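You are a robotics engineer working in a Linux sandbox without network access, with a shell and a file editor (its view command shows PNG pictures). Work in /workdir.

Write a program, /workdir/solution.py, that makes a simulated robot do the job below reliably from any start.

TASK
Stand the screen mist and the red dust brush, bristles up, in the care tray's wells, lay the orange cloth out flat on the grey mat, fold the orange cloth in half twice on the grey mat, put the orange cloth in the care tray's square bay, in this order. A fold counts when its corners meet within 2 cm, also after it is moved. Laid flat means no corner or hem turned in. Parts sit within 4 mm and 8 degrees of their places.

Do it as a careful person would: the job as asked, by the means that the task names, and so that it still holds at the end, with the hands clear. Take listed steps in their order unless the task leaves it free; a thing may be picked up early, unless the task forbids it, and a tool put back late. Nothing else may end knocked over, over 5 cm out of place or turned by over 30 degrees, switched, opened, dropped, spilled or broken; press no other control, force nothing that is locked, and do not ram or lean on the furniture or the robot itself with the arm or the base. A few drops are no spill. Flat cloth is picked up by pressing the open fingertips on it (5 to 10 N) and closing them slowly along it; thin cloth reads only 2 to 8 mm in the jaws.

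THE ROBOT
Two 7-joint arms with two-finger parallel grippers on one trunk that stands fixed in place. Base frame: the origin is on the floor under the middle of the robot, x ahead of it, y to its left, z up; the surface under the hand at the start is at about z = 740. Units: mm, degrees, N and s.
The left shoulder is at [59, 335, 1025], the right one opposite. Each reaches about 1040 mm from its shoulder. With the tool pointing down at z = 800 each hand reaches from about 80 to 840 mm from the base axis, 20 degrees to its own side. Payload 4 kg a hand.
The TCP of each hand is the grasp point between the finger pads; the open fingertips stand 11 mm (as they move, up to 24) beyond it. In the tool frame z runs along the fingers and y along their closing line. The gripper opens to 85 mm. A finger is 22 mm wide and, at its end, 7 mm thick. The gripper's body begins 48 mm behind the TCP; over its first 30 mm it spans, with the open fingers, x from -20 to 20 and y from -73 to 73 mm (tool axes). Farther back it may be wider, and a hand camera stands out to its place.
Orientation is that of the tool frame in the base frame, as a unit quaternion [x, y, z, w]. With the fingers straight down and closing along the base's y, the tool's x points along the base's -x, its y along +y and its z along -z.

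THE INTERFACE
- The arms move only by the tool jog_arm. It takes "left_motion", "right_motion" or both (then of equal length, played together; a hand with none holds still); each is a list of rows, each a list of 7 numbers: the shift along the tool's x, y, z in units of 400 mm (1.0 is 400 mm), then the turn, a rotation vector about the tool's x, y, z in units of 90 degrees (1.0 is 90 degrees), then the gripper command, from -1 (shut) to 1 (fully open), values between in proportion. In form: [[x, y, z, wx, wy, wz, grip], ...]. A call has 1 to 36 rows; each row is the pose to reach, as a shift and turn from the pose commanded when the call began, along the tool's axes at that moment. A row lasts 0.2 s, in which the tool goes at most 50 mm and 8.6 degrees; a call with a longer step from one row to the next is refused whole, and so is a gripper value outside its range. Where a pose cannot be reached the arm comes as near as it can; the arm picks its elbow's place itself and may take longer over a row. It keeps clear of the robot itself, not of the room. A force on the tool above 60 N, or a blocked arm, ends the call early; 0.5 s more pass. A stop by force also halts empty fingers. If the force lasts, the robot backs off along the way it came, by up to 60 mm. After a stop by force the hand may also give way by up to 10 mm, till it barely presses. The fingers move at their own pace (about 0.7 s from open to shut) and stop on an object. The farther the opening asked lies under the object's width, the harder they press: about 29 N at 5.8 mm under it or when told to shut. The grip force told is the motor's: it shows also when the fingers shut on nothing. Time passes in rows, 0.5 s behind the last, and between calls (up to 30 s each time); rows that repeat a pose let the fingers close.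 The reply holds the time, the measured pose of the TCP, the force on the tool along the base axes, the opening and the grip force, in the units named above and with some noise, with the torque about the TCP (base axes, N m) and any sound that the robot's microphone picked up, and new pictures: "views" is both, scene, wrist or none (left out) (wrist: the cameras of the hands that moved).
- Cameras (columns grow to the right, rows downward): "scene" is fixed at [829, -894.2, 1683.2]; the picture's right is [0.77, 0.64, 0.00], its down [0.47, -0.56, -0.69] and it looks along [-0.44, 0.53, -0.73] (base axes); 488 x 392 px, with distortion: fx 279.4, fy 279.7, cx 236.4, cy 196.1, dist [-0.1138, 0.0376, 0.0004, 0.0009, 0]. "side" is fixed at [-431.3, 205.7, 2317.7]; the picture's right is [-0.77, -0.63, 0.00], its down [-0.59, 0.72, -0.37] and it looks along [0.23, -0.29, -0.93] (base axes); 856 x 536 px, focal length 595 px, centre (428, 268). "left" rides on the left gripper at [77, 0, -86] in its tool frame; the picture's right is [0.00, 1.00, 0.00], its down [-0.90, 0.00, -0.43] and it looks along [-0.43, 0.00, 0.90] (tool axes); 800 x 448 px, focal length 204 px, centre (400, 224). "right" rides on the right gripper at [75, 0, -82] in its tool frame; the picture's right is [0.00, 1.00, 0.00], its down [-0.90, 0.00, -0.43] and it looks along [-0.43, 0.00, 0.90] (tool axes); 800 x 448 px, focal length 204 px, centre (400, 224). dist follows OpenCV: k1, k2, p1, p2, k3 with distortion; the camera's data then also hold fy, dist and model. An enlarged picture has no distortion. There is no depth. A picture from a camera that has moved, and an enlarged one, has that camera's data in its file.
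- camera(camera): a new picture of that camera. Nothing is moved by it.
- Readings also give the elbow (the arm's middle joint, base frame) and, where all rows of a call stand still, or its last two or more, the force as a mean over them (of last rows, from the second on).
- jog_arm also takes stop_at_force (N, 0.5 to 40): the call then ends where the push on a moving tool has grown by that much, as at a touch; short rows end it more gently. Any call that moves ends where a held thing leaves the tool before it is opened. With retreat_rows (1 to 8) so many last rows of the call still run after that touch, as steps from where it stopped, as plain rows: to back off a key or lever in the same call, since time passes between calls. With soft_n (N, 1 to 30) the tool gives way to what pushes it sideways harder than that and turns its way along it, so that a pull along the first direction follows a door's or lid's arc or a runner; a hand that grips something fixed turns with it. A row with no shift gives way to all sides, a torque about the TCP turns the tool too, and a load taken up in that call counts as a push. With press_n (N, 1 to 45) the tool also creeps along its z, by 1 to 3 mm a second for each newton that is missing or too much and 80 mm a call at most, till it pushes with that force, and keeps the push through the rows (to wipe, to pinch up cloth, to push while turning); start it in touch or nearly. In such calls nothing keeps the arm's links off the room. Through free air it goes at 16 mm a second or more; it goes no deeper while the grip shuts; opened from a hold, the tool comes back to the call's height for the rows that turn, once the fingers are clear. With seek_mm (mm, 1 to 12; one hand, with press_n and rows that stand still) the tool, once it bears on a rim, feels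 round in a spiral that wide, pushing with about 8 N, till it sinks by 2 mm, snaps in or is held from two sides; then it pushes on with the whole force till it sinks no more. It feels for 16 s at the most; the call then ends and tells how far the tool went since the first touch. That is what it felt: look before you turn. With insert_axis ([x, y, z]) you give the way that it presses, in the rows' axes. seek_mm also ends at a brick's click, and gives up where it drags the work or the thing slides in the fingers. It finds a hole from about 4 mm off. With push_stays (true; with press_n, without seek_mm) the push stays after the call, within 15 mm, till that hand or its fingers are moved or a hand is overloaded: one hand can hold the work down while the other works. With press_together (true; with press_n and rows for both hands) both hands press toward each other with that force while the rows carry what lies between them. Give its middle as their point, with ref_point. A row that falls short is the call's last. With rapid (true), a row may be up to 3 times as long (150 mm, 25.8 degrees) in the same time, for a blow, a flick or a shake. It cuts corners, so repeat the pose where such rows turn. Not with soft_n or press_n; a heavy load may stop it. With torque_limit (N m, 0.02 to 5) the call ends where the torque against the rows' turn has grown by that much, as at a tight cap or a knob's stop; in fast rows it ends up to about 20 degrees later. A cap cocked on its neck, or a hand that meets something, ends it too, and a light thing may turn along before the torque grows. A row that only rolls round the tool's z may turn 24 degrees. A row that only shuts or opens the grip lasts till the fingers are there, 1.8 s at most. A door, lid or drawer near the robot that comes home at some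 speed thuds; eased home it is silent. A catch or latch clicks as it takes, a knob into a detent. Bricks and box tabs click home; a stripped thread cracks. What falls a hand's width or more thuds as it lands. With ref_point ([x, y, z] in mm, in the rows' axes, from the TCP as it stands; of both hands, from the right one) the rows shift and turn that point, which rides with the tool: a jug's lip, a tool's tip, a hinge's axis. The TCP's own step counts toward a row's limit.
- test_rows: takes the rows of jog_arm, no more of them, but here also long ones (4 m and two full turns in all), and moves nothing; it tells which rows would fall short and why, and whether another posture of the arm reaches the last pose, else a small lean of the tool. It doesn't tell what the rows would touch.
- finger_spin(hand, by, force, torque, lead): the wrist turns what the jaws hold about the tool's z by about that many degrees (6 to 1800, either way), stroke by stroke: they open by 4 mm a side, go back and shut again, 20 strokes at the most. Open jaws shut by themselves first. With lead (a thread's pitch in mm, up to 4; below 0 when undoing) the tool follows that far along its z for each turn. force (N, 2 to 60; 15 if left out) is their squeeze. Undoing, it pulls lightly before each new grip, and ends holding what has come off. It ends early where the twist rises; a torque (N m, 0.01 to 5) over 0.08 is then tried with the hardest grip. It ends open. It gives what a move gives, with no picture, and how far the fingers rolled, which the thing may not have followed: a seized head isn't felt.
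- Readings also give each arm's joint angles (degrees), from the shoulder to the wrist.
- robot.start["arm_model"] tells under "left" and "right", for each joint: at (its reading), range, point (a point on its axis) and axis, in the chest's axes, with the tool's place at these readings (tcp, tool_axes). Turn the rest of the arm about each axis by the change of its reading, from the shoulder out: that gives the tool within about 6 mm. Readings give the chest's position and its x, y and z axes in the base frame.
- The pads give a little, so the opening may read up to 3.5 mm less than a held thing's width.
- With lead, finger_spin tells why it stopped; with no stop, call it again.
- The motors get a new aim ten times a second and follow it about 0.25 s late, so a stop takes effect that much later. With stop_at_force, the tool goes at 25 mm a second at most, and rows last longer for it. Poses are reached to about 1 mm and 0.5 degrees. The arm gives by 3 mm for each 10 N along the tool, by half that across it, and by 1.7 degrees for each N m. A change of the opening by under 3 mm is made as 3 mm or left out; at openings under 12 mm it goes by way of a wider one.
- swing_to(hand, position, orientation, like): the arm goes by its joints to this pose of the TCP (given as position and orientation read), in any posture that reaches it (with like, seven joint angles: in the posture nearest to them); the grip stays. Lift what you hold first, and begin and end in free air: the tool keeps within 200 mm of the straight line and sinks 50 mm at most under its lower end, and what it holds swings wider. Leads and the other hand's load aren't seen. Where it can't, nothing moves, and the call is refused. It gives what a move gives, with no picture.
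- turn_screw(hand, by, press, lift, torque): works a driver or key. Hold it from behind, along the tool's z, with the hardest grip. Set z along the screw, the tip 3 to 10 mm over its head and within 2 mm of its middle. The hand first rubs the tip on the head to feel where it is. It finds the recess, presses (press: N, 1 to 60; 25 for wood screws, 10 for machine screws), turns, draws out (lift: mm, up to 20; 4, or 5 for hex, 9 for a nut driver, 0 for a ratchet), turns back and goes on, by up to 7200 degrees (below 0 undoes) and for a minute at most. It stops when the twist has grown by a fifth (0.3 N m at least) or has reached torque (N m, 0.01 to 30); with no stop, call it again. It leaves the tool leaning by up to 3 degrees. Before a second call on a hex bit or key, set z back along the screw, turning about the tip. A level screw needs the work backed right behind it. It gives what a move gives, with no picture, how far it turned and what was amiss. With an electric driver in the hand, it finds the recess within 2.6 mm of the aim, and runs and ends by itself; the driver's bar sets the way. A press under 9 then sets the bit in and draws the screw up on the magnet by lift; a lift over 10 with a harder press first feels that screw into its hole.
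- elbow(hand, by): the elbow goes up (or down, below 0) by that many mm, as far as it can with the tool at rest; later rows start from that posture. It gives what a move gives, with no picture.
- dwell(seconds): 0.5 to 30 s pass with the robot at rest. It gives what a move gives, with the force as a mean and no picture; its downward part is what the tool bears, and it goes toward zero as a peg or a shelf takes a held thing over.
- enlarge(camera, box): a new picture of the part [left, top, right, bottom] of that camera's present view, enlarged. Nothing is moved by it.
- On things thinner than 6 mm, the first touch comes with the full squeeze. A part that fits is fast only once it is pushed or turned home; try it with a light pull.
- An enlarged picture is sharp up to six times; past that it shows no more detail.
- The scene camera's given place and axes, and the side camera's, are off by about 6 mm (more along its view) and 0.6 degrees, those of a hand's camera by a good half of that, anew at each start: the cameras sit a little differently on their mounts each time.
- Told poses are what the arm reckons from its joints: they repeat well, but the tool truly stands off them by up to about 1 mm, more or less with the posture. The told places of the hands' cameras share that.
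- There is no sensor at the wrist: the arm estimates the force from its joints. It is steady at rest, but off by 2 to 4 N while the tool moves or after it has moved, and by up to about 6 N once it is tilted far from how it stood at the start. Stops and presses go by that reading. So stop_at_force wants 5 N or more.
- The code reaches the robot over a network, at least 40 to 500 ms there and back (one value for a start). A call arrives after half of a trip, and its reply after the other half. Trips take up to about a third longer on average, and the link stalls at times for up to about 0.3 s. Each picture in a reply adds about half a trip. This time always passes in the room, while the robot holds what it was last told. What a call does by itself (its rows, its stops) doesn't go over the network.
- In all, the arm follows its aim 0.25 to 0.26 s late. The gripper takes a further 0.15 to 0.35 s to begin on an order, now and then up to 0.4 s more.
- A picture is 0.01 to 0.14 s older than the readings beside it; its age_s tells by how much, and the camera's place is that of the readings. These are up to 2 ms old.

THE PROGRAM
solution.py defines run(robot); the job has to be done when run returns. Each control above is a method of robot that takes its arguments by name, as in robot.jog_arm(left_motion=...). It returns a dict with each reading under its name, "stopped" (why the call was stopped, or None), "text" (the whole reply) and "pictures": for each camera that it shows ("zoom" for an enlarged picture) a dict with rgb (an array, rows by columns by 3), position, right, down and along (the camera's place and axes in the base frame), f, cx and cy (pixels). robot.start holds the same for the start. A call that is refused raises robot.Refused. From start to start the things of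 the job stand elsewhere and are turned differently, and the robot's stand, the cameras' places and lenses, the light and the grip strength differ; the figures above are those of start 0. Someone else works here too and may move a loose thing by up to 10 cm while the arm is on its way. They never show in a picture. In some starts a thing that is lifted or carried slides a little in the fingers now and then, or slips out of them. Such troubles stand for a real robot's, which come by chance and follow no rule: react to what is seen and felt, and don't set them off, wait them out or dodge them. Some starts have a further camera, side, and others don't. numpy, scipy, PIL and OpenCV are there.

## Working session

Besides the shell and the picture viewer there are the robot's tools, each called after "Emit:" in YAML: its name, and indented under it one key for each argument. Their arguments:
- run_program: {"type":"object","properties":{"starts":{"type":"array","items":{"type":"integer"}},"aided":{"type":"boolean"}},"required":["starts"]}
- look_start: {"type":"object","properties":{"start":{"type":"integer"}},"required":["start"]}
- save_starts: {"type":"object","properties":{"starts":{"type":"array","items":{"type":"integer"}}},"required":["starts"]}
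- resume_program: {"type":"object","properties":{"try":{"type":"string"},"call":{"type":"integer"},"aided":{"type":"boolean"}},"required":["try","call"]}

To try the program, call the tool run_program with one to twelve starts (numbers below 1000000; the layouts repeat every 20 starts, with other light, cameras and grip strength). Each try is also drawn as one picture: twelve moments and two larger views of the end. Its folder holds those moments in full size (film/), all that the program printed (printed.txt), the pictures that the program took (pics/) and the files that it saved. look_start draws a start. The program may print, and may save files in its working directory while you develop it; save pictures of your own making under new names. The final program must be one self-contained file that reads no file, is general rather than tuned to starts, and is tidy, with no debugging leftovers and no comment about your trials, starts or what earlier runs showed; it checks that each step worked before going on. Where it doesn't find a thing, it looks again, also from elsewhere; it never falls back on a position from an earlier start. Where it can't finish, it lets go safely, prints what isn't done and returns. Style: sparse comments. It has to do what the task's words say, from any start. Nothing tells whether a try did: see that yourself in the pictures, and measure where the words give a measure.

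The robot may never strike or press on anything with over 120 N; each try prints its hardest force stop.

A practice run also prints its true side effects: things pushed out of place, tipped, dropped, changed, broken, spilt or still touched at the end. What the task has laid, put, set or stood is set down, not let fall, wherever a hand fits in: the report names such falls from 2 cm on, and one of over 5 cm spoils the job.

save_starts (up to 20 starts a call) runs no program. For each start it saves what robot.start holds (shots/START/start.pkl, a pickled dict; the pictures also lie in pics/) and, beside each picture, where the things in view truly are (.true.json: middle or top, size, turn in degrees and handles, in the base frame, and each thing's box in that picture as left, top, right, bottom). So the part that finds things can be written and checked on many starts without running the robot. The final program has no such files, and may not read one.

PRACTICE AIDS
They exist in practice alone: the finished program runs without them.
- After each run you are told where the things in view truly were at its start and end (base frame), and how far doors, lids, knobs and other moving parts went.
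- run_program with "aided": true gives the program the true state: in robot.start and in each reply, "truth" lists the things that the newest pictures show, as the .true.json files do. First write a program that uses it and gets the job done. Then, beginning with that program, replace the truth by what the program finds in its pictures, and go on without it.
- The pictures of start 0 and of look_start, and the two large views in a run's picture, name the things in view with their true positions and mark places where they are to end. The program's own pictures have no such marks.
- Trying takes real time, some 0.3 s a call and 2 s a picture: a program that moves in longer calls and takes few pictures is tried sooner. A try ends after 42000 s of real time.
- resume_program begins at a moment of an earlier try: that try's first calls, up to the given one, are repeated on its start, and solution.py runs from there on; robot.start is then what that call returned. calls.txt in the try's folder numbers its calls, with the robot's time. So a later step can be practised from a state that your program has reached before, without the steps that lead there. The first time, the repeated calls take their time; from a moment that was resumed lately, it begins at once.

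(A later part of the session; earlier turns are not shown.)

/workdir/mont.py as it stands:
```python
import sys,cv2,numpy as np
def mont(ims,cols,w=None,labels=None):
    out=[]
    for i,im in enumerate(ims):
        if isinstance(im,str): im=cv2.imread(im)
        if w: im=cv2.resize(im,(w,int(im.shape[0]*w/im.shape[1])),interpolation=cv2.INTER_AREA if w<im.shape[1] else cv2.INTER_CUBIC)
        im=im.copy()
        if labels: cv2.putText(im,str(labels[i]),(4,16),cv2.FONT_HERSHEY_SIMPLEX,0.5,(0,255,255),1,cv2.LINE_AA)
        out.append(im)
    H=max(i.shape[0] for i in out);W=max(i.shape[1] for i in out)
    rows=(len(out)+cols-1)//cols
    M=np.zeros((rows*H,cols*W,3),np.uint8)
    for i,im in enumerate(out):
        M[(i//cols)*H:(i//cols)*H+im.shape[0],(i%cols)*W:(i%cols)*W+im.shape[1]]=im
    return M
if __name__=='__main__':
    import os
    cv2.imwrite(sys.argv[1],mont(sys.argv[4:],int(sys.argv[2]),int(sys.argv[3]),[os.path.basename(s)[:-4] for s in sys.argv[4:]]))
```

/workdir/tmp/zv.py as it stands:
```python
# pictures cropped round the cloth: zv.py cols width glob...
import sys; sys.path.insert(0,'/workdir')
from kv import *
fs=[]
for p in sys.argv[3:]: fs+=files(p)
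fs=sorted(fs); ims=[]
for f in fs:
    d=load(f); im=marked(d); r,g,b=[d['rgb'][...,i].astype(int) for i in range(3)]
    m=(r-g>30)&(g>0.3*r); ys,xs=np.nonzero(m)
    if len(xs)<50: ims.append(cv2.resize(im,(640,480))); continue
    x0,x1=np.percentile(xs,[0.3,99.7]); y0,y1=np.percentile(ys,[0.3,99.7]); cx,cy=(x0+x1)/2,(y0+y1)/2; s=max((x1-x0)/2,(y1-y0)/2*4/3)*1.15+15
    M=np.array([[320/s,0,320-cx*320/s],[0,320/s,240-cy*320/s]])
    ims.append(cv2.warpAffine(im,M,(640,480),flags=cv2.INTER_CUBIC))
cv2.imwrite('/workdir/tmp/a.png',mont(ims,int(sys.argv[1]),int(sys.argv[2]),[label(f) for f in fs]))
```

View /workdir/tmp/a.png

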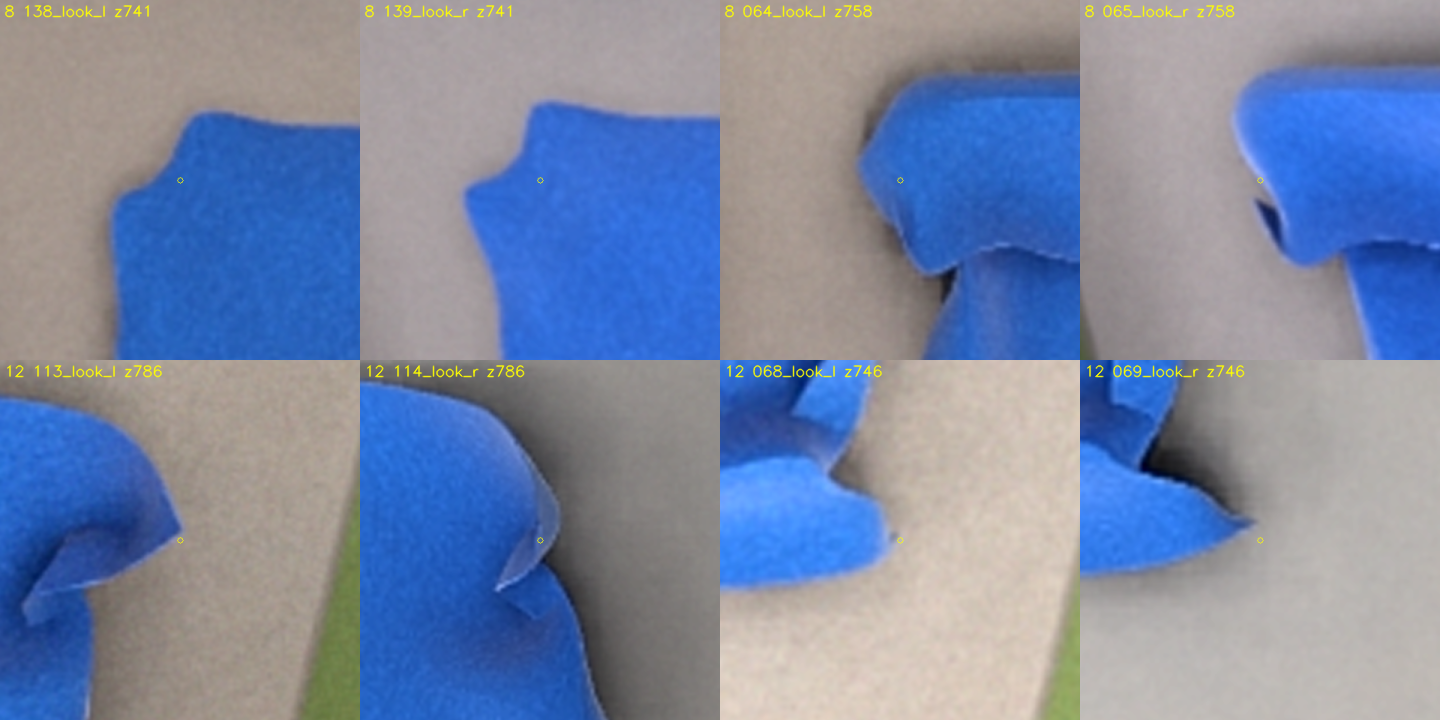

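```bash
cd /workdir && cat mkresume.py; cut -c1-200 src/resume.py | head -30; cat src/xlib.py; for s in 1 5; do grep -A24 'FOLD1' runs/043_start$s/log.txt | cut -c1-260; done
```

```text
"""usage: mkresume.py try:call ...  -> src/resume.py with what a resumed program lacks"""
import sys,pickle,base64,zlib,re,glob,numpy as np
out=[]
for a in sys.argv[1:]:
    t,c=a.split(':'); k=int(re.search(r'start(\d+)',t)[1])
    st=None
    for f in (f'runs/{t}/start.pkl',f'shots/{k}/start.pkl'):
        try: st=pickle.load(open(f,'rb')); break
        except FileNotFoundError: pass
    st={n:v for n,v in st.items() if n not in('text','truth')}
    st['pictures']={h:dict(st['pictures'][h],rgb=np.zeros((448,800,3),np.uint8)) for h in('left','right')}
    fixes={};mat=None;z=740
    for f in sorted(glob.glob(f'runs/{t}/k*.pkl')):
        d=pickle.load(open(f,'rb')); fixes[d['hand']]=d['fix']; mat=d['mat']; z=d['z']
    out.append(dict(name=a,start=st,fixes=fixes,mat=mat,z=z))
blob=base64.b64encode(zlib.compress(pickle.dumps(out))).decode()
open('src/resume.py','w').write(f'''
import base64 as _b64, zlib as _zlib
_STATES=_pickle.loads(_zlib.decompress(_b64.b64decode("{blob}")))
def resumed(robot,cls):
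    now=dict(robot.start)
    log('resume keys',[k for k in now])
    T={{t['name']:t for t in now.get('truth') or []}}
    def miss(s):
        d=norm(np.array(s['start']['chest position'])-now['chest position'])+100*norm(np.array(s['start']['chest axes'])-now['chest axes']) if 'chest position' in now else 0
        return d+(norm(np.array(T['grey mat']['top'][:2])-s['mat'][0]) if 'grey mat' in T else 0)
    s=min(_STATES,key=miss); log('resumed',s['name'])
    class Proxy:
        start=s['start']
        def __getattr__(self,n): return getattr(robot,n)
    g=cls(Proxy()); g.now.update(now); g.fixes=s['fixes']; g.mat=Frame(*s['mat']); g.z=s['z']; g.name=s['name']
    g.opening={{h:0.0 if g.width(h)<12 else min(85.0,g.width(h)) for h in HANDS}}
    return g
''')

import base64 as _b64, zlib as _zlib
_STATES=_pickle.loads(_zlib.decompress(_b64.b64decode("eJzt1WtwXOV5AGDJsoyTGmMcNxMTSk3CtDKtjbHGKJOa2QPq+LRWrQQHd1xaj1hJK+0aWStWK3wZk7iTCKNkk5j4cMvNyRBaSCmBEChpTHdDZ8IUCKXQS1picKFML3ZrhzRk2sLQ3XPOyrKxT
def resumed(robot,cls):
    now=dict(robot.start)
    log('resume keys',[k for k in now])
    T={t['name']:t for t in now.get('truth') or []}
    def miss(s):
        d=norm(np.array(s['start']['chest position'])-now['chest position'])+100*norm(np.array(s['start']['chest axes'])-now['chest axes']) if 'chest position' in now else 0
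        return d+(norm(np.array(T['grey mat']['top'][:2])-s['mat'][0]) if 'grey mat' in T else 0)
    s=min(_STATES,key=miss); log('resumed',s['name'])
    class Proxy:
        start=s['start']
        def __getattr__(self,n): return getattr(robot,n)
    g=cls(Proxy()); g.now.update(now); g.fixes=s['fixes']; g.mat=Frame(*s['mat']); g.z=s['z']; g.name=s['name']
    g.opening={h:0.0 if g.width(h)<12 else min(85.0,g.width(h)) for h in HANDS}
    return g

def _wrap(cls,name,before=None):
    f=getattr(cls,name)
    def wrapped(self,*a,**k):
        if before: before(self,*a,**k)
        r=f(self,*a,**k); log('>>',name,r if isinstance(r,(bool,type(None))) else int(r) if isinstance(r,float) else '')
        return r
    setattr(cls,name,wrapped)
def _pb(self,pinches,**k):
    for h,p in pinches.items(): log('   PINCH',h,'start',ints(p.start),'out',int(heading(p.out)),'span',p.span,'share',p.share,'tilt',self.pinch_tilt(h,p))
_wrap(Hands,'pinch',_pb)
def close_up(g,hands=HANDS):
    for h in hands: g.picture(h)
def ticket():
    try:
        n=int(open('/workdir/tmp/counter').read()); open('/workdir/tmp/counter','w').write(str(n+1)); return n
    except Exception as e:
        log('NOCOUNTER',e); return 0
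def box(g,tag):
    s=g.look(); st=Frame.around(s.line,g.mat.angle); log(tag,ints(st.middle),int(st.angle),ints(st.half),'%.2f'%s.open,ints(thing(g)['own_corners']),thing(g)['lies_open']); return s,st
def side_view(g,h,target,side):
    """the free hand looks at the target from low down"""
    p=at(target[:2],g.z+150)+vec(-40,side*230,0)
    g.go(h,p,(-side*80,42),85); return p
def touch_down(g,pinches,press,tilts=None):
    tilts=tilts or {h:g.pinch_tilt(h,k) for h,k in pinches.items()}
    def pose(h,z): k=pinches[h]; return at(k.start,g.z+z)-to_tip(tilts[h],k.span),tilts[h],k.span
    g.run({h:[pose(h,90),pose(h,50)] for h in pinches}); g.run({h:[pose(h,18),pose(h,5)] for h in pinches},step=25)
    g.run({h:[(None,)] for h in pinches},hold=3,press_n=press)
    return tilts
def ease(g,pinches,more,press=6):
    touch_down(g,pinches,press)
    g.run({h:[(g.pos(h)+at(k.out,0)*d/2,None,k.span+d) for d in np.arange(5,more+1,5)] for h,k in pinches.items()},hold=2,press_n=press)
    g.run({h:[(g.pos(h)+UP*40,)] for h in pinches},step=20)
def lay_ridge(g,hands,place,yaws,way,hang,length):
    def poses(*ps): return {h:[g.tip_pose(h,*place(h,s),z,yaws[h]) for s,z in ps] for h in hands}
    g.carry({h:[g.lifted(h,hang+5)] for h in hands},step=20)
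    g.carry(poses((-length-35,hang+25)),step=25,hold=1)
    g.carry(poses((-length-15,hang-5),(-35,30),(-10,10),(0,5)),step=20)
    d=at(way,0)
    g.run({h:[(g.pos(h)+d*w/2,None,w) for w in(10,20,30,40,50)]+[(g.pos(h)+d*25,),(g.pos(h)+d*45+UP*18,),(g.pos(h)+d*55+UP*50,)] for h in hands},step=12)
    for h in hands: del g.grips[h]
def trial(g,name,h,k,press=9,pitch=None,rate=6,lift=50,put=True,eye=None):
    t=g.pinch_tilt(h,k)
    if pitch is not None: t[1]=pitch
    c0=np.array(thing(g)['own_corners'])
    touch_down(g,{h:k},press,{h:t}); n=int(k.span/rate)
    g.run({h:[(g.pos(h)+at(k.middle(w)-k.start,0),None,w) for w in np.linspace(k.span,0,n+1)[1:]]},hold=3,press_n=press)
    c1=np.array(thing(g)['own_corners'])
    g.grips[h]=(k,heading(k.out)-t[0])
    g.run({h:[(g.pos(h)+UP*lift,)]},step=12,hold=1)
    c2=np.array(thing(g)['own_corners'])
    log('TRIAL',name,'w',g.width(h),'closed',ints((c1-c0)[:,:2]),'lifted',ints(c2-c0))
    close_up(g,[h])
    if eye: g.picture(eye,g.tip(h)+np.array([[a,b,c] for a in(-90,90) for b in(-90,90) for c in(-lift,25)]))
    if put:
        g.run({h:[(g.pos(h)-UP*(g.tip(h)[2]-g.z-3),)]},step=12); g.unpinch([h])

def spread4(g):
    c=np.array(thing(g)['own_corners'])[:,:2]; return int(max(norm(a-b) for a in c for b in c))
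def scoop(g,h,k,press=9,rate=6):
    t=g.pinch_tilt(h,k); touch_down(g,{h:k},press,{h:t}); n=int(k.span/rate)
    g.run({h:[(g.pos(h)+at(k.middle(w)-k.start,0),None,w) for w in np.linspace(k.span,0,n+1)[1:]]},hold=3,press_n=press)
    g.grips[h]=(k,heading(k.out)-t[0]); return t
def shed(g,h,d,wide=50):
    d=at(d,0); p=g.pos(h)
    g.run({h:[(p+d*w/2,None,w) for w in np.arange(10,wide+1,10)]+[(p+d*wide/2,),(p+d*(wide/2+10)+UP*18,),(p+d*(wide/2+15)+UP*50,)]},step=12)
    del g.grips[h]
def eye(g,h,r=100,lo=-60):
    g.picture('right',g.tip(h)+np.array([[a,b,c] for a in(-r,r) for b in(-r,r) for c in(lo,40)]))
def WATCH(g): close_up(g,[h for h in g.grips][-1:])
FOLD1 [1, 6]
#124 255.4s/1795 jog_ fold_again | l [519,153,938] [91,-14,0] w85.2 F[-1,0,0] | r [523,-122,938] [-89,-18,0] w85.2 F[1,-1,1] C[[667,-57,745],[371,-63,747],[370,-63,741],[667,-58,744]] 0.51
   PINCH left start [520, 82] out 0 span 46 share 0.5 tilt [91, -14, 0]
   PINCH right start [521, -53] out 0 span 46 share 0.5 tilt [-89, -18, 0]
#125 257.0s/1800 jog_ touch_down<pinch | l [520,76,812] [91,-14,0] w46.4 F[0,0,1] | r [521,-62,812] [-89,-18,0] w46.4 F[0,-1,0] C[[667,-57,745],[371,-63,747],[370,-63,741],[667,-58,744]] 0.51
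#126 258.4s/1808 jog_ touch_down<pinch | l [520,77,766] [91,-14,0] w46.4 F[-1,0,0] | r [521,-62,767] [-89,-18,0] w46.4 F[2,0,2] C[[667,-57,745],[371,-63,747],[370,-63,741],[667,-58,744]] 0.51
#127 261.2s/1846 jog_ pinch<fold_again | l [520,76,764] [91,-14,0] w46.8 F[-1,3,10] T0.18 r0.2 | r [523,-53,765] [-89,-18,0] w46.4 F[1,-4,6] T-0.18 r0.2 C[[666,-57,747],[374,-63,747],[371,-63,741],[665,-58,746]] 0.5
#128 262.4s/1863 jog_ pinch<fold_again | l [520,76,764] [91,-14,0] w46.8 F[-1,3,10] | r [521,-47,767] [-89,-18,0] w46.4 F[1,-1,0] C[[665,-57,745],[374,-63,746],[371,-63,741],[666,-58,744]] 0.51
#129 264.1s/1881 jog_ pinch<fold_again | l [520,76,764] [91,-14,0] w46.8 F[0,2,8] T0.14 r0.2 | r [522,-46,765] [-89,-18,0] w46.8 F[-1,-3,8] T-0.13 r0.2 C[[665,-57,745],[374,-63,747],[371,-63,741],[666,-58,744]] 0.51
#130 268.3s/1943 jog_ pinch<fold_again | l [522,73,767] [90,-15,0] w1.6 F[-1,-2,9] T-0.04 r-0.1 | r [521,-45,768] [-89,-18,0] w2.0 F[0,-1,9] T-0.35 r0.3 C[[647,-44,742],[409,-59,746],[373,-53,741],[658,-42,749]] 0.44
#131 269.5s/1963 jog_ pinch<fold_again | l [520,74,781] [90,-14,0] w1.6 F[0,-3,-2] | r [521,-45,783] [-89,-18,0] w2.0 F[1,3,-1] C[[642,-46,742],[402,-58,746],[373,-53,741],[658,-42,750]] 0.43
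>> pinch True
#132 271.8s/1997 jog_ carry<lay_ridge | l [519,76,898] [91,-14,0] w1.6 F[1,-9,-1] | r [520,-46,898] [-89,-18,0] w2.0 F[1,7,0] C[[545,-28,748],[484,-64,755],[416,-28,741],[631,-17,751]] 0.24
#133 274.6s/2038 jog_ carry<lay_down | l [762,66,922] [90,-15,-9] w1.6 F[0,-11,0] | r [763,-58,923] [-89,-18,6] w2.0 F[0,12,0] C[[780,-38,773],[761,-72,772],[665,35,741],[749,4,749]] 0.17
#134 278.9s/2098 jog_ carry<lay_down | l [519,69,773] [90,-14,-1] w1.6 F[3,-19,1] | r [518,-57,772] [-90,-18,0] w2.0 F[1,19,2] C[[643,-41,742],[648,-68,741],[672,31,742],[710,29,741]] 0.31
#135 282.1s/2129 jog_ lay_down<lay_ridge | l [469,82,821] [91,-13,0] w49.6 F[0,-1,0] | r [471,-72,821] [-90,-17,0] w50.0 F[1,0,-1] C[[622,-50,742],[621,-69,741],[677,31,741],[701,31,741]] 0.32
#136 283.6s/2132 jog_ lay_down<lay_ridge | l [470,82,826] [91,-13,0] w49.6 F[0,0,-2] | r [471,-72,826] [-90,-17,0] w50.0 F[2,0,0] C[[622,-50,742],[621,-69,741],[677,31,741],[701,31,741]] 0.32
#137 284.4s/2135 jog_ rise<lay_down | l [469,82,859] [91,-13,0] w49.6 F[0,1,0] | r [471,-72,859] [-90,-17,0] w50.0 F[2,0,-1] C[[622,-50,742],[621,-69,741],[677,31,741],[701,31,741]] 0.32
>> fold_again True
#138 287.8s/2144 jog_ look<_lk | l [429,146,1058] [0,8,0] w85.2 F[0,0,-2] | r [428,-184,1058] [0,8,0] w85.2 F[1,1,-1] C[[622,-50,742],[621,-69,741],[677,31,741],[701,31,741]] 0.32
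#139 Nones/2146 enla look<_lk C[[622,-50,742],[621,-69,741],[677,31,741],[701,31,741]] 0.32
#140 Nones/2148 enla look<_lk C[[622,-50,742],[621,-69,741],[677,31,741],[701,31,741]] 0.32
OPEN 29/32 box [82, 29] -14 [100.8, 93.9] gap 54.0 fill 0.701
FOLD2 128 [[622, -50, 742], [621, -69, 741], [677, 31, 741], [701, 31, 741]]
FOLD1 [6, 3]
#110 231.9s/1596 jog_ fold_again | l [616,101,940] [91,-14,0] w84.8 F[0,1,2] | r [618,-173,940] [-90,-18,0] w85.3 F[-2,-2,1] C[[767,-110,741],[469,-108,741],[467,-110,742],[761,-111,743]] 0.51
   PINCH left start [616, 30] out 0 span 46 share 0.5 tilt [90, -14, 0]
   PINCH right start [617, -103] out 0 span 46 share 0.5 tilt [-90, -18, 0]
#111 233.4s/1599 jog_ touch_down<pinch | l [616,25,813] [90,-14,0] w46.0 F[-1,1,0] | r [616,-113,814] [-90,-18,0] w46.4 F[-1,-1,0] C[[767,-110,741],[469,-108,741],[467,-110,742],[761,-111,743]] 0.51
#112 235.4s/1605 jog_ touch_down<pinch | l [616,25,769] [90,-14,0] w46.0 F[1,2,1] | r [618,-112,768] [-90,-18,0] w46.4 F[-1,-1,1] C[[767,-110,741],[469,-108,741],[467,-110,742],[761,-111,743]] 0.51
#113 237.6s/1623 jog_ pinch<fold_again | l [617,23,764] [90,-14,0] w46.0 F[-1,4,8] T0.32 r-0.1 | r [619,-103,764] [-90,-18,0] w46.4 F[-1,-4,6] T-0.06 r0.3 C[[767,-110,741],[470,-109,741],[470,-111,742],[760,-110,743]] 0.5
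#114 238.8s/1636 jog_ pinch<fold_again | l [617,23,764] [90,-14,0] w46.4 F[-1,4,8] | r [617,-97,766] [-90,-18,0] w46.4 F[0,-1,2] C[[765,-110,741],[472,-109,741],[472,-111,741],[758,-110,743]] 0.5
#115 240.4s/1661 jog_ pinch<fold_again | l [617,23,764] [90,-14,0] w46.0 F[0,5,9] T0.35 r-0.1 | r [617,-96,765] [-90,-18,0] w46.8 F[-2,-4,8] T-0.15 r0.0 C[[765,-110,741],[472,-109,741],[472,-111,741],[758,-109,743]] 0.5
#116 250.2s/1835 jog_ pinch<fold_again | l [616,20,767] [90,-14,0] w5.7 F[-2,2,9] T0.26 r0.0 | r [618,-96,768] [-90,-18,0] w1.7 F[-1,-1,9] T-0.02 r0.1 C[[761,-101,741],[476,-104,741],[490,-107,742],[746,-102,744]] 0.46
#117 252.6s/1873 jog_ pinch<fold_again | l [616,23,781] [90,-14,0] w1.7 F[0,2,1] | r [618,-96,782] [-90,-18,0] w1.7 F[0,-1,1] C[[760,-98,741],[476,-104,741],[492,-108,742],[740,-101,743]] 0.45
>> pinch True
#118 254.8s/1901 jog_ carry<lay_ridge | l [616,29,897] [90,-14,0] w1.7 F[0,-1,1] | r [618,-102,898] [-90,-18,0] w1.7 F[0,3,2] C[[681,-77,741],[557,-37,741],[593,-104,747],[644,-95,751]] 0.19
#119 256.8s/1926 jog_ carry<lay_down | l [761,19,921] [89,-14,-12] w1.7 F[0,-1,0] | r [764,-112,922] [-91,-18,6] w1.7 F[-2,2,2] C[[731,-43,741],[711,44,741],[752,-114,769],[761,-106,776]] 0.13
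#120 260.8s/1980 jog_ carry<lay_down | l [529,18,781] [90,-15,-1] w2.1 F[8,-2,10] | r [521,-113,772] [-90,-18,0] w1.7 F[0,3,1] C[[698,-47,741],[674,49,741],[650,-105,741],[648,-107,746]] 0.32
SLIPPED
#121 262.1s/1999 jog_ recover | l [532,16,775] [89,-1,1] w1.7 F[1,-10,5] | r [525,-108,778] [-90,-1,0] w1.7 F[0,14,1] C[[696,-45,741],[670,49,741],[648,-107,741],[648,-106,746]] 0.32
#122 265.7s/2043 jog_ let_go<recover | l [534,15,778] [90,-1,0] w50.0 F[1,2,0] | r [525,-107,780] [-90,-1,0] w50.8 F[-2,-1,0] C[[697,-46,741],[669,49,741],[648,-107,741],[650,-109,743]] 0.32
#123 266.9s/2052 jog_ rise<let_go | l [533,23,851] [90,0,1] w50.0 F[0,2,1] | r [526,-116,857] [-90,0,0] w50.8 F[-3,0,2] C[[698,-46,741],[669,49,741],[648,-107,741],[649,-109,744]] 0.35
>> recover None
#124 270.2s/2061 jog_ look<_lk | l [528,93,1061] [0,8,0] w85.3 F[0,1,-1] | r [528,-236,1060] [0,8,0] w85.3 F[-2,0,1] C[[698,-46,741],[669,49,741],[648,-107,741],[649,-109,744]] 0.35
#125 Nones/2062 enla look<_lk C[[698,-46,741],[669,49,741],[648,-107,741],[649,-109,744]] 0.35
#126 Nones/2064 enla look<_lk C[[698,-46,741],[669,49,741],[648,-107,741],[649,-109,744]] 0.35
OPEN 32/35 box [-22, 34] 4 [96.4, 99.9] gap 52.6 fill 0.739
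```

```bash
cd /workdir && python3 tmp/zv.py 4 450 '043_start1/k12[4-9]*' '043_start1/k1[345]*' '043_start5/k11[0-9]*' '043_start5/k1[23]*'
```

```text
(no output)
```

View /workdir/tmp/a.png

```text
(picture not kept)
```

```bash
cd /workdir; cat src/exp9.py src/exp13.py src/exp14.py | cut -c1-220; ls runs | tr '\n' ' ' | cut -c1-3000 | sed 's/0[01][0-9]_start[0-9]* //g'; grep -h TRIAL runs/0[23]*/log.txt | cut -c1-200 | tail -40
```

```text
def _wrap(cls,name,before=None):
    f=getattr(cls,name)
    def wrapped(self,*a,**k):
        if before: before(self,*a,**k)
        r=f(self,*a,**k); log('>>',name,r if isinstance(r,(bool,type(None))) else int(r) if isinstance(r,float) else '')
        return r
    setattr(cls,name,wrapped)
def _pb(self,pinches,**k):
    for h,p in pinches.items(): log('   PINCH',h,'start',ints(p.start),'out',int(heading(p.out)),'span',p.span,'share',p.share,'tilt',self.pinch_tilt(h,p))
_wrap(Hands,'pinch',_pb)
for n in('lay_flat','turn_out','open_up','lay_away','trail','smooth','stretch'): _wrap(Cloth,n)
_wrap(Hands,'recover')
_flat=Cloth.flat
def _fl(self,sight):
    r=_flat(self,sight); t=thing(self); sq=Frame.around(sight.line,self.mat.angle)
    log('OPEN %d/%d'%(100*sight.open,100*t['lies_open']),'*' if r else '')
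    if self.now['time_s']>CAP+40 and not r:
        if t['lies_open']>0.85: return sq
        raise GiveUp('cap')
    if self.now['time_s']>CAP-40 and t['lies_open']>0.92: return sq
    return r
Cloth.flat=_fl
CAP=240
def close_up(g,hands=HANDS):
    for h in hands: g.picture(h)

def lay_ridge(g,hands,place,yaws,way,hang,length):
    """place(h,s) -> (u,v) at s along the drag"""
    def poses(*ps): return {h:[g.tip_pose(h,*place(h,s),z,yaws[h]) for s,z in ps] for h in hands}
    g.carry({h:[g.lifted(h,hang+5)] for h in hands},step=20)
    g.carry(poses((-length-35,hang+25)),step=25,hold=1)
    close_up(g,hands)
    g.carry(poses((-length-15,hang-5),(-35,30),(-10,10),(0,5)),step=20)
    close_up(g,hands)
    d=at(way,0)
    g.run({h:[(g.pos(h)+d*w/2,None,w) for w in(10,20,30,40,50)]+[(g.pos(h)+d*25,),(g.pos(h)+d*45+UP*18,),(g.pos(h)+d*55+UP*50,)] for h in hands},step=12)
    for h in hands: del g.grips[h]

def folds(g,sq,i):
    m=g.mat; FS=(46.,56.,66.)[i%3]
    for n in range(3):
        span=FS+6*n
        pk={h:Pinch(sq.world(0,SIDE[h]*(sq.half[1]-16)),sq.axes[0],span) for h in HANDS}
        if g.pinch(pk): break
        sq=Frame.around(g.look().line,m.angle)
    else: return
    close_up(g)
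    w=norm(pk['left'].end-pk['right'].end); hang=sq.half[0]-span/2
    try:
        yaws={h:m.angle+90*np.sign(g.tilt(h)[0]) for h in HANDS}
        lay_ridge(g,HANDS,lambda h,s:(g.centre()-70-s,SIDE[h]*w/2),yaws,-m.axes[0],hang,hang)
        s=g.look(); st=Frame.around(s.line,m.angle); log('FOLD1',ints(st.middle),int(st.angle),ints(st.half))
        if i%2:
            d=st.axes[0]*(10 if i%4==1 else -10)
            g.slide({h:(st.world(20,SIDE[h]*110),st.world(20,SIDE[h]*110)+d) for h in HANDS},4)
            s=g.look(); st=Frame.around(s.line,m.angle); log('SHIFT',ints(st.middle),int(st.angle),ints(st.half))
        g.go('right',*g.rest_pose('right'))
        for n in range(3):
            span=FS+6*n
            pk=Pinch(st.world((0,15,-10)[i//4%3],0),st.axes[1],span)
            if g.pinch({'left':pk}): break
            st=Frame.around(g.look().line,m.angle); g.go('right',*g.rest_pose('right'))
        else: return
        close_up(g,['left'])
        hang=st.half[1]-span/2; u=m.local(pk.end)[0]
        lay_ridge(g,['left'],lambda h,s:(u,70+s),{'left':m.angle},m.axes[1],hang,hang)
        s=g.look(); st=Frame.around(s.line,m.angle); log('FOLD2',ints(st.middle),int(st.angle),ints(st.half))
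        g.go('right',*g.rest_pose('right'))
        pk=Pinch.at_hem(st.world(0,st.half[1]+(6,-6)[i%2]),-st.axes[1],(46,60)[i//2%2])
        if not g.pinch({'left':pk}): return
        close_up(g,['left'])
        hang=2*st.half[1]-pk.span
        lay_ridge(g,['left'],lambda h,s:(u+60,70+s),{'left':m.angle},m.axes[1],hang,hang)
        s=g.look()
    except Slipped:
        g.recover(); g.look()

def run(robot):
    global TAUT,STROKE,BEYOND
    g = Cloth(robot); k=start_index(robot)
    i={0:0,1:1,3:2,4:3,5:4,6:5,8:6,11:7,12:8,14:9,16:10,19:11}.get(k,0)
    TAUT=(5,7)[i%2]; STROKE=(4,7)[i//2%2]; BEYOND=(15,-12,15)[i//4]
    log('VAR',i,TAUT,STROKE,BEYOND)
    g.survey()
    try: sq=g.spread()
    except GiveUp as e: log('GIVEUP',e); return
    log('FLAT',ints(sq.middle),int(sq.angle),ints(sq.half))
    folds(g,sq,i)

def lay_in(g,ends,tilts,way,hang,roll,floor):
    def pose(h,back,height,share,opening=None):
        tip=at(ends[h]-way*back,floor+height); t=g.lean_to_reach(h,tip+UP*24,rolled(tilts[h],way,roll*share),spare=12)
        return tip-turn_of(t).apply([0,0,tip_length(opening or 0)]),t,opening
    low=6+roll/5
    g.carry({h:[pose(h,hang+10,hang+60,0)] for h in ends},step=30,hold=2)
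    g.carry({h:[pose(h,hang+10,hang+20,0),pose(h,hang-5,hang-5,0),pose(h,35,40,0.7),pose(h,15,low+8,1),pose(h,0,low,1)] for h in ends},step=15)
    close_up(g,['right']) if len(ends)>1 else eye(g,'left',130,-20)
    rise=np.sin(np.radians(roll))/2
    g.run({h:[pose(h,-w/2,low+w*rise,1,w) for w in(10,20,30,40)]+[pose(h,-b,low+40*rise+up,1,40) for b,up in((20,0),(35,20),(40,60))] for h in ends},step=12)
    g.grips={}
def top(g,bay):
    g.run({'left':[(at(bay.middle-vec(60,0),g.z+260),(0,0),85)]})
    g.picture('left',lift_to(Frame(bay.middle,0,(120,120)).corners(),g.z))
def by_point(g,packet,bay,place,out,span,roll,turn,gap=6):
    c=packet.world(packet.half*place); o=toward(packet.angle+out); reach=(c-packet.middle)@o
    k=Pinch.at_hem(c+o*gap,-o,span); k.tilt=vec(packet.angle+out-90,0,0)
    g.go('right',at(packet.middle+vec(-130,-130),g.z+200),(45,35))
    if not g.pinch({'left':k},press=18): return False
    close_up(g,['left'])
    hang=2*reach+gap-span-4
    g.carry({'left':[g.lifted('left',hang+60)]},step=20); eye(g,'left',110,-190)
    way=toward(bay.angle+out+turn); side=(c-packet.middle)@normal(o)
    lay_in(g,{'left':bay.middle+way*(hang-reach)+normal(way)*side},{'left':vec(bay.angle+out-90+turn,0,0)},way,hang,roll,g.z+4)

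def by_ends(g,packet,bay,span,roll,gap=6):
    along=packet.axes[0]; P={}
    for h,pitch in(('left',-14),('right',-20)):
        P[h]=Pinch.at_hem(packet.world(-packet.half[0]-gap,SIDE[h]*(packet.half[1]-14)),along,span); P[h].tilt=vec(packet.angle+90*SIDE[h],pitch,0)
    g.run({h:[(at(k.start+packet.axes[1]*SIDE[h]*70,g.z+200),k.tilt)] for h,k in P.items()})
    if not g.pinch(P,press=18): return False
    close_up(g,['right'])
    hang=2*packet.half[0]+gap-span-4
    g.carry({h:[g.lifted(h,hang+60)] for h in HANDS},step=20)
    L=norm(g.tip('left')-g.tip('right')); way=-bay.axes[0]
    lay_in(g,{h:bay.world(packet.half[0]-hang,SIDE[h]*L/2) for h in HANDS},{h:k.tilt+vec(bay.angle-packet.angle,0,0) for h,k in P.items()},way,hang,roll,g.z+4)
    g.go('right',*g.rest_pose('right'))
def run(robot):
    g=resumed(robot,Folder); m=g.mat; n=ticket(); log('TICKET',n)
    bay=Frame((507,315),0,(95,95)); packet=Frame((594,7),-5,(75,73))
    if n==0: by_point(g,packet,bay,(0.15,1),90,72,30,0)
    else: by_ends(g,packet,bay,72,30)
    top(g,bay); log('SPREAD',spread4(g))

def centre_tip(g,h): return g.pos(h)+g.rot(h).apply([0,0,tip_length(0)])
def run(robot):
    g=resumed(robot,Folder); m=g.mat; n=ticket(); log('TICKET',n)
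    g.grips={h:None for h in HANDS}
    out,lean=[(15,0),(15,-8)][n]
    tips={h:centre_tip(g,h) for h in HANDS}; T={h:g.tilt(h)-vec(0,lean,0) for h in HANDS}
    def pose(h,up,share):
        t=g.tilt(h)-vec(0,lean*share,0); p=tips[h]+vec(0,SIDE[h]*out/2*share,up)
        return p-turn_of(t).apply([0,0,tip_length(0)]),t
    g.run({h:[pose(h,8,0.5),pose(h,18,1)] for h in HANDS},step=5,hold=1)
    close_up(g,['right'])
    g.run({h:[(g.pos(h)+UP*115,)] for h in HANDS},step=20,hold=1)
    close_up(g,['right'])
    length=norm(centre_tip(g,'left')-centre_tip(g,'right'))
    ends={h:m.world(20,SIDE[h]*length/2) for h in HANDS}
    g.lay_down(ends,{h:vec(90*SIDE[h],g.tilt(h)[1],0) for h in HANDS},-m.axes[0],126,(0,20)[n],g.z,85)
    s,st=box(g,'FOLD2'); log('SPREAD',spread4(g))
020_start6 021_start6 022_start6 023_start6 024_start6 025_start6 026_start6 027_start6 028_start6 029_start6 030_start6 031_start6 032_start6 033_start6 034_start6 035_start6 036_start6 037_start6 038_start6 039_start6 040_start6 041_start6 042_start6 043_start0 043_start1 043_start10 043_start11 043_start12 043_start14 043_start16 043_start19 043_start3 043_start4 043_start5 043_start8 
TRIAL p30 w 11.5 closed [[-22, -4], [-6, -3], [-1, -1], [0, 0]] lifted [[-48, -4, 0], [-13, -3, 1], [0, 0, 0], [0, 0, 0]]
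```

```bash
cd /workdir && for r in 021 022 023 024 025 026 027 028 029 030 031 032 033 034 036; do echo "== $r $(grep -h -E 'TICKET|SPREAD|TRIAL|FOLD|SEQ|TEST' runs/${r}_start6/log.txt | cut -c1-130 | tr '\n' ';' | cut -c1-420)"; done; cat src/exp10.py src/exp11.py src/exp12.py | cut -c1-200
```

```text
== 021 TICKET 1;FOLD2 [525, -109] 0 [76, 85] 0.28 [[591, -192, 741], [526, -100, 743], [593, -148, 741], [593, -133, 742]] 0.3;SPREAD 112;
== 022 TICKET 2;FOLD1 [552, 3] 0 [76, 150] 0.52 [[485, 151, 741], [481, 151, 742], [479, -146, 741], [483, -134, 741]] 0.51;FOLD2 [549, 16] 0 [77, 70] 0.23 [[471, -33, 741], [491, -24, 741], [482, -37, 743], [484, -53, 745]] 0.24;SPREAD 29;
== 023 TICKET 3;FOLD2 [577, -54] -16 [74, 62] 0.19 [[526, 24, 741], [528, 11, 743], [509, -99, 742], [498, -91, 743]] 0.2;SPREAD 124;
== 024 TICKET 4;FOLD1 [537, 3] -1 [147, 136] 0.87 [[683, 131, 741], [391, 114, 741], [385, -121, 741], [677, -121, 741]] 0.86;FOLD2 [587, 19] 2 [74, 150] 0.48 [[633, 171, 741], [651, 123, 741], [664, -128, 741], [660, -118, 742]] 0.49;SPREAD 300;
== 025 TICKET 5;FOLD1 [529, 0] 0 [153, 74] 0.51 [[680, -44, 741], [666, -72, 741], [375, -72, 741], [393, -67, 742]] 0.52;FOLD2 [594, 7] -5 [75, 73] 0.25 [[658, -61, 744], [661, -71, 742], [663, -71, 741], [637, -61, 741]] 0.26;SPREAD 27;
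== 026 TICKET 0;SPREAD 42;
== 027 TICKET 0;SPREAD 118;
== 028 TICKET 1;SPREAD 63;
== 029 TICKET 0;TRIAL p30 w 11.5 closed [[-22, -4], [-6, -3], [-1, -1], [0, 0]] lifted [[-48, -4, 0], [-13, -3, 1], [0, 0, 0], [0, 0, 0]];
== 030 TICKET 0;FOLD1 [530, 2] 1 [151, 72] 0.48 [[681, -53, 741], [674, -43, 741], [380, -73, 741], [394, -70, 742]] 0.49;
== 031 TICKET 0;SPREAD 145;
== 032 TICKET 1;SPREAD 28;
== 033 TICKET 0;SPREAD 34;
== 034 TICKET 1;
== 036 FOLD1 [517, -3] 0 [149, 75] 0.49 [[666, -72, 741], [369, -74, 741], [368, -76, 742], [664, -73, 741]] 0.51;FOLD2 [589, 6] 0 [72, 72] 0.22 [[647, -66, 741], [633, -12, 751], [622, -54, 756], [654, -66, 741]] 0.24;SPREAD 57;

def run(robot):
    g=resumed(robot,Cloth); m=g.mat; log('TICKET',ticket())
    s,sq=box(g,'START')
    ease(g,{h:Pinch.at_hem(sq.world(-sq.half[0]+5,SIDE[h]*(sq.half[1]-18)),sq.axes[0],45) for h in HANDS},25)
    s,sq=box(g,'EASED')
    span=56
    pk={h:Pinch(sq.world(0,SIDE[h]*(sq.half[1]-14)),sq.axes[0],span) for h in HANDS}
    if not g.pinch(pk): return
    close_up(g)
    w=norm(pk['left'].end-pk['right'].end); hang=sq.half[0]-span/2
    yaws={h:m.angle+90*np.sign(g.tilt(h)[0]) for h in HANDS}
    lay_ridge(g,HANDS,lambda h,s:(g.centre()-50-s,SIDE[h]*w/2),yaws,-m.axes[0],hang,hang)
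    s,st=box(g,'FOLD1')
    side_view(g,'right',st.middle,-1)
    trial(g,'T1 press20','left',Pinch(st.world(0,0),st.axes[1],60),press=20,eye='right')

def run(robot):
    g=resumed(robot,Cloth); m=g.mat; n=ticket(); log('TICKET',n)
    st=Frame((522,3),0,(75,151)); X,Y=st.axes
    kw=dict(put=False,eye='right')
    if n==0: trial(g,'scoop short end','left',Pinch.at_hem(st.world(0,151+8),-Y,60),lift=70,**kw)
    if n==1: trial(g,'fold edge along','left',Pinch(st.world(-75+7,0),Y,60),lift=60,**kw)
    if n==2: trial(g,'scoop fold edge','left',Pinch.at_hem(st.world(-75-8,0),X,60),lift=60,**kw)
    if n==3: trial(g,'open edge along','left',Pinch(st.world(75-3,0),Y,60),pitch=-8,lift=60,**kw)

def run(robot):
    g=resumed(robot,Folder); m=g.mat; n=ticket(); log('TICKET',n)
    sq=Frame((528,6),0,(148,148))
    if not g.fold_once(sq,75): return
    s,st=box(g,'FOLD1')
```

```bash
cd /workdir && for r in 018 019 020 021 022 023 024 025; do echo "== $r"; ls runs/${r}_start*/ | grep pkl | tr '\n' ' '; grep -h -E 'PINCH' runs/${r}_start6/log.txt | cut -c1-120; done 2>&1 | cut -c1-400; awk '/^def run/{p=1} p' runs/022_start6/solution.py | head -60 | cut -c1-200
```

```text
== 018
k007_eye_r.pkl k009_eye_r.pkl == 019
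k007_eye_r.pkl k009_eye_r.pkl == 020
k001_run_l.pkl k003_run_r.pkl k005_look_l.pkl k006_look_r.pkl == 021
k002_run_l.pkl k003_eye_r.pkl k006_run_r.pkl k008_look_l.pkl k009_look_r.pkl == 022
k006_look_l.pkl k007_look_r.pkl k012_ridge2_l.pkl k018_ridge2_l.pkl k021_close_up_l.pkl k022_close_up_r.pkl k025_close_up_l.pkl k027_close_up_l.pkl k031_look_l.pkl k032_look_r.pkl == 023
k007_ridge2_l.pkl k012_ridge2_l.pkl k015_close_up_l.pkl k018_close_up_l.pkl k021_close_up_l.pkl k025_look_l.pkl k026_look_r.pkl == 024
k002_look_l.pkl k003_look_r.pkl k015_look_l.pkl k016_look_r.pkl k023_close_up_r.pkl k026_close_up_r.pkl k028_close_up_r.pkl k031_look_l.pkl k032_look_r.pkl    PINCH left start [667, 6] out 90 span 56 share 0.5 tilt [0.02895412 0.         0.        ]
   PINCH right start [406, 6] out 90 span 56 share 0.5 tilt [0.02895412 0.         0.        ]
   PINCH left start [540, 134] out -1 span 56 share 0.5 tilt [ 88.78039705 -14.           0.        ]
   PINCH right start [534, -124] out -1 span 56 share 0.5 tilt [-91.21960295 -18.           0.        ]
== 025
k009_close_up_r.pkl k011_close_up_r.pkl k014_look_l.pkl k015_look_r.pkl k022_close_up_r.pkl k025_close_up_r.pkl k027_close_up_r.pkl k030_look_l.pkl k031_look_r.pkl    PINCH left start [533, 140] out 0 span 56 share 0.5 tilt [90.  0.  0.]
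   PINCH right start [533, -128] out 0 span 56 share 0.5 tilt [90.  0.  0.]
   PINCH left start [529, 69] out 0 span 56 share 0.5 tilt [ 89.98420679 -14.           0.        ]
   PINCH right start [529, -65] out 0 span 56 share 0.5 tilt [-90.01579321 -18.           0.        ]
def run(robot):
    g=resumed(robot,Cloth); m=g.mat; n=ticket(); log('TICKET',n)
    g.grips={h:None for h in HANDS}
    w=norm(g.tip('left')-g.tip('right')); yaws={h:m.angle+90*np.sign(g.tilt(h)[0]) for h in HANDS}
    lay_ridge(g,HANDS,lambda h,s:(90+s,SIDE[h]*w/2),yaws,m.axes[0],120,120)
    s,st=box(g,'FOLD1')
    ks,ts=ridge2(g,st)
    lay2(g,st,ks,ts)
    s,sq=box(g,'FOLD2'); log('SPREAD',spread4(g))

_run=run
def run(robot):
    try: _run(robot)
    except Exception:
        import traceback; log('CRASH',traceback.format_exc())
```

```bash
cd /workdir && awk '/^def ridge2/{p=1} /^def run/{p=0} p' runs/022_start6/solution.py | cut -c1-220; python3 kv.py 4 460 '022_start6/k01[28]*' '022_start6/k02[125]*' '022_start6/k031*' '023_start6/k0[01][0-8]*' '021_start6/k00[23]*'
```

```text
def ridge2(g,st,inset=6,pull=20,back=8,pitch=30,span=56,cin=10,far_pitch=0):
    """st: strip with its open edge near; left hand near, right hand far"""
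    X,Y=st.axes; hu=st.half[0]
    kf=Pinch(st.world(-hu+inset,0),Y,span); tf=vec(st.angle,pitch,0)
    kd=Pinch(st.world(hu-55,0),Y,span); kc=Pinch(st.world(hu-cin,0),Y,span); tc=vec(st.angle,far_pitch,0)
    away=at(st.world(-hu-60,60),g.z+110)
    log('A',g.run({'left':[(away,tf,span)],'right':[level_pose(g,kd,90,tc)]}))
    g.run({'right':[level_pose(g,kd,30,tc),level_pose(g,kd,7,tc)]},step=25)
    g.run({'right':[(None,)]*4+[(g.pos('right')+at(X,0)*pull,)]},step=4,hold=1,press_n=5,push_stays=True)
    log('B',g.run({'left':[level_pose(g,kf,40,tf),level_pose(g,kf,20,tf)]},step=30))
    g.picture('left',lift_to(Frame(st.world(-hu,0),0,(60,90)).corners(),g.z))
    g.go('left',*level_pose(g,kf,4,tf),step=10)
    g.run({'left':[(None,)]},hold=4,press_n=9,push_stays=True)
    g.run({'right':[(g.pos('right')-at(X,0)*back,)]},step=4,hold=1,press_n=5)
    g.run({'right':[(g.pos('right')+UP*20,),level_pose(g,kc,22,tc),level_pose(g,kc,7,tc)]},step=20)
    g.run({h:[(None,)] for h in HANDS},hold=3,press_n=9)
    g.picture('left',lift_to(Frame(st.world(-hu,0),0,(60,90)).corners(),g.z))
    g.run({h:[(g.pos(h),None,w) for w in np.linspace(span,0,10)[1:]] for h in HANDS},hold=3,press_n=9)
    for h,k in(('left',kf),('right',kc)): g.grips[h]=(k,90)
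    g.run({h:[(g.pos(h)+UP*40,)] for h in HANDS},step=12,hold=1); close_up(g)
    return {'left':kf,'right':kc},{'left':tf,'right':tc}
def lay2(g,st,ks,ts,hang=125,end=60):
    def poses(*ps): return {h:[(at(ks[h].start+st.axes[1]*v,g.z+z)-to_tip(ts[h]),ts[h]) for v,z in ps] for h in HANDS}
    g.run(poses((0,hang+5)),step=20); g.run(poses((end-hang-35,hang+25)),step=25,hold=1); close_up(g,['left'])
    g.run(poses((end-hang-15,hang-5),(end-35,30),(end-10,10),(end,5)),step=20); close_up(g,['left'])
    d=at(st.axes[1],0)
    g.run({h:[(g.pos(h)+d*w/2,None,w) for w in(10,20,30,40,50)]+[(g.pos(h)+d*25,),(g.pos(h)+d*45+UP*18,),(g.pos(h)+d*55+UP*50,)] for h in HANDS},step=12)
    g.grips={}
    g.run({'left':[(g.pos('left')+vec(-20,60,80),)],'right':[(g.pos('right')+vec(0,-160,80),)]})
```

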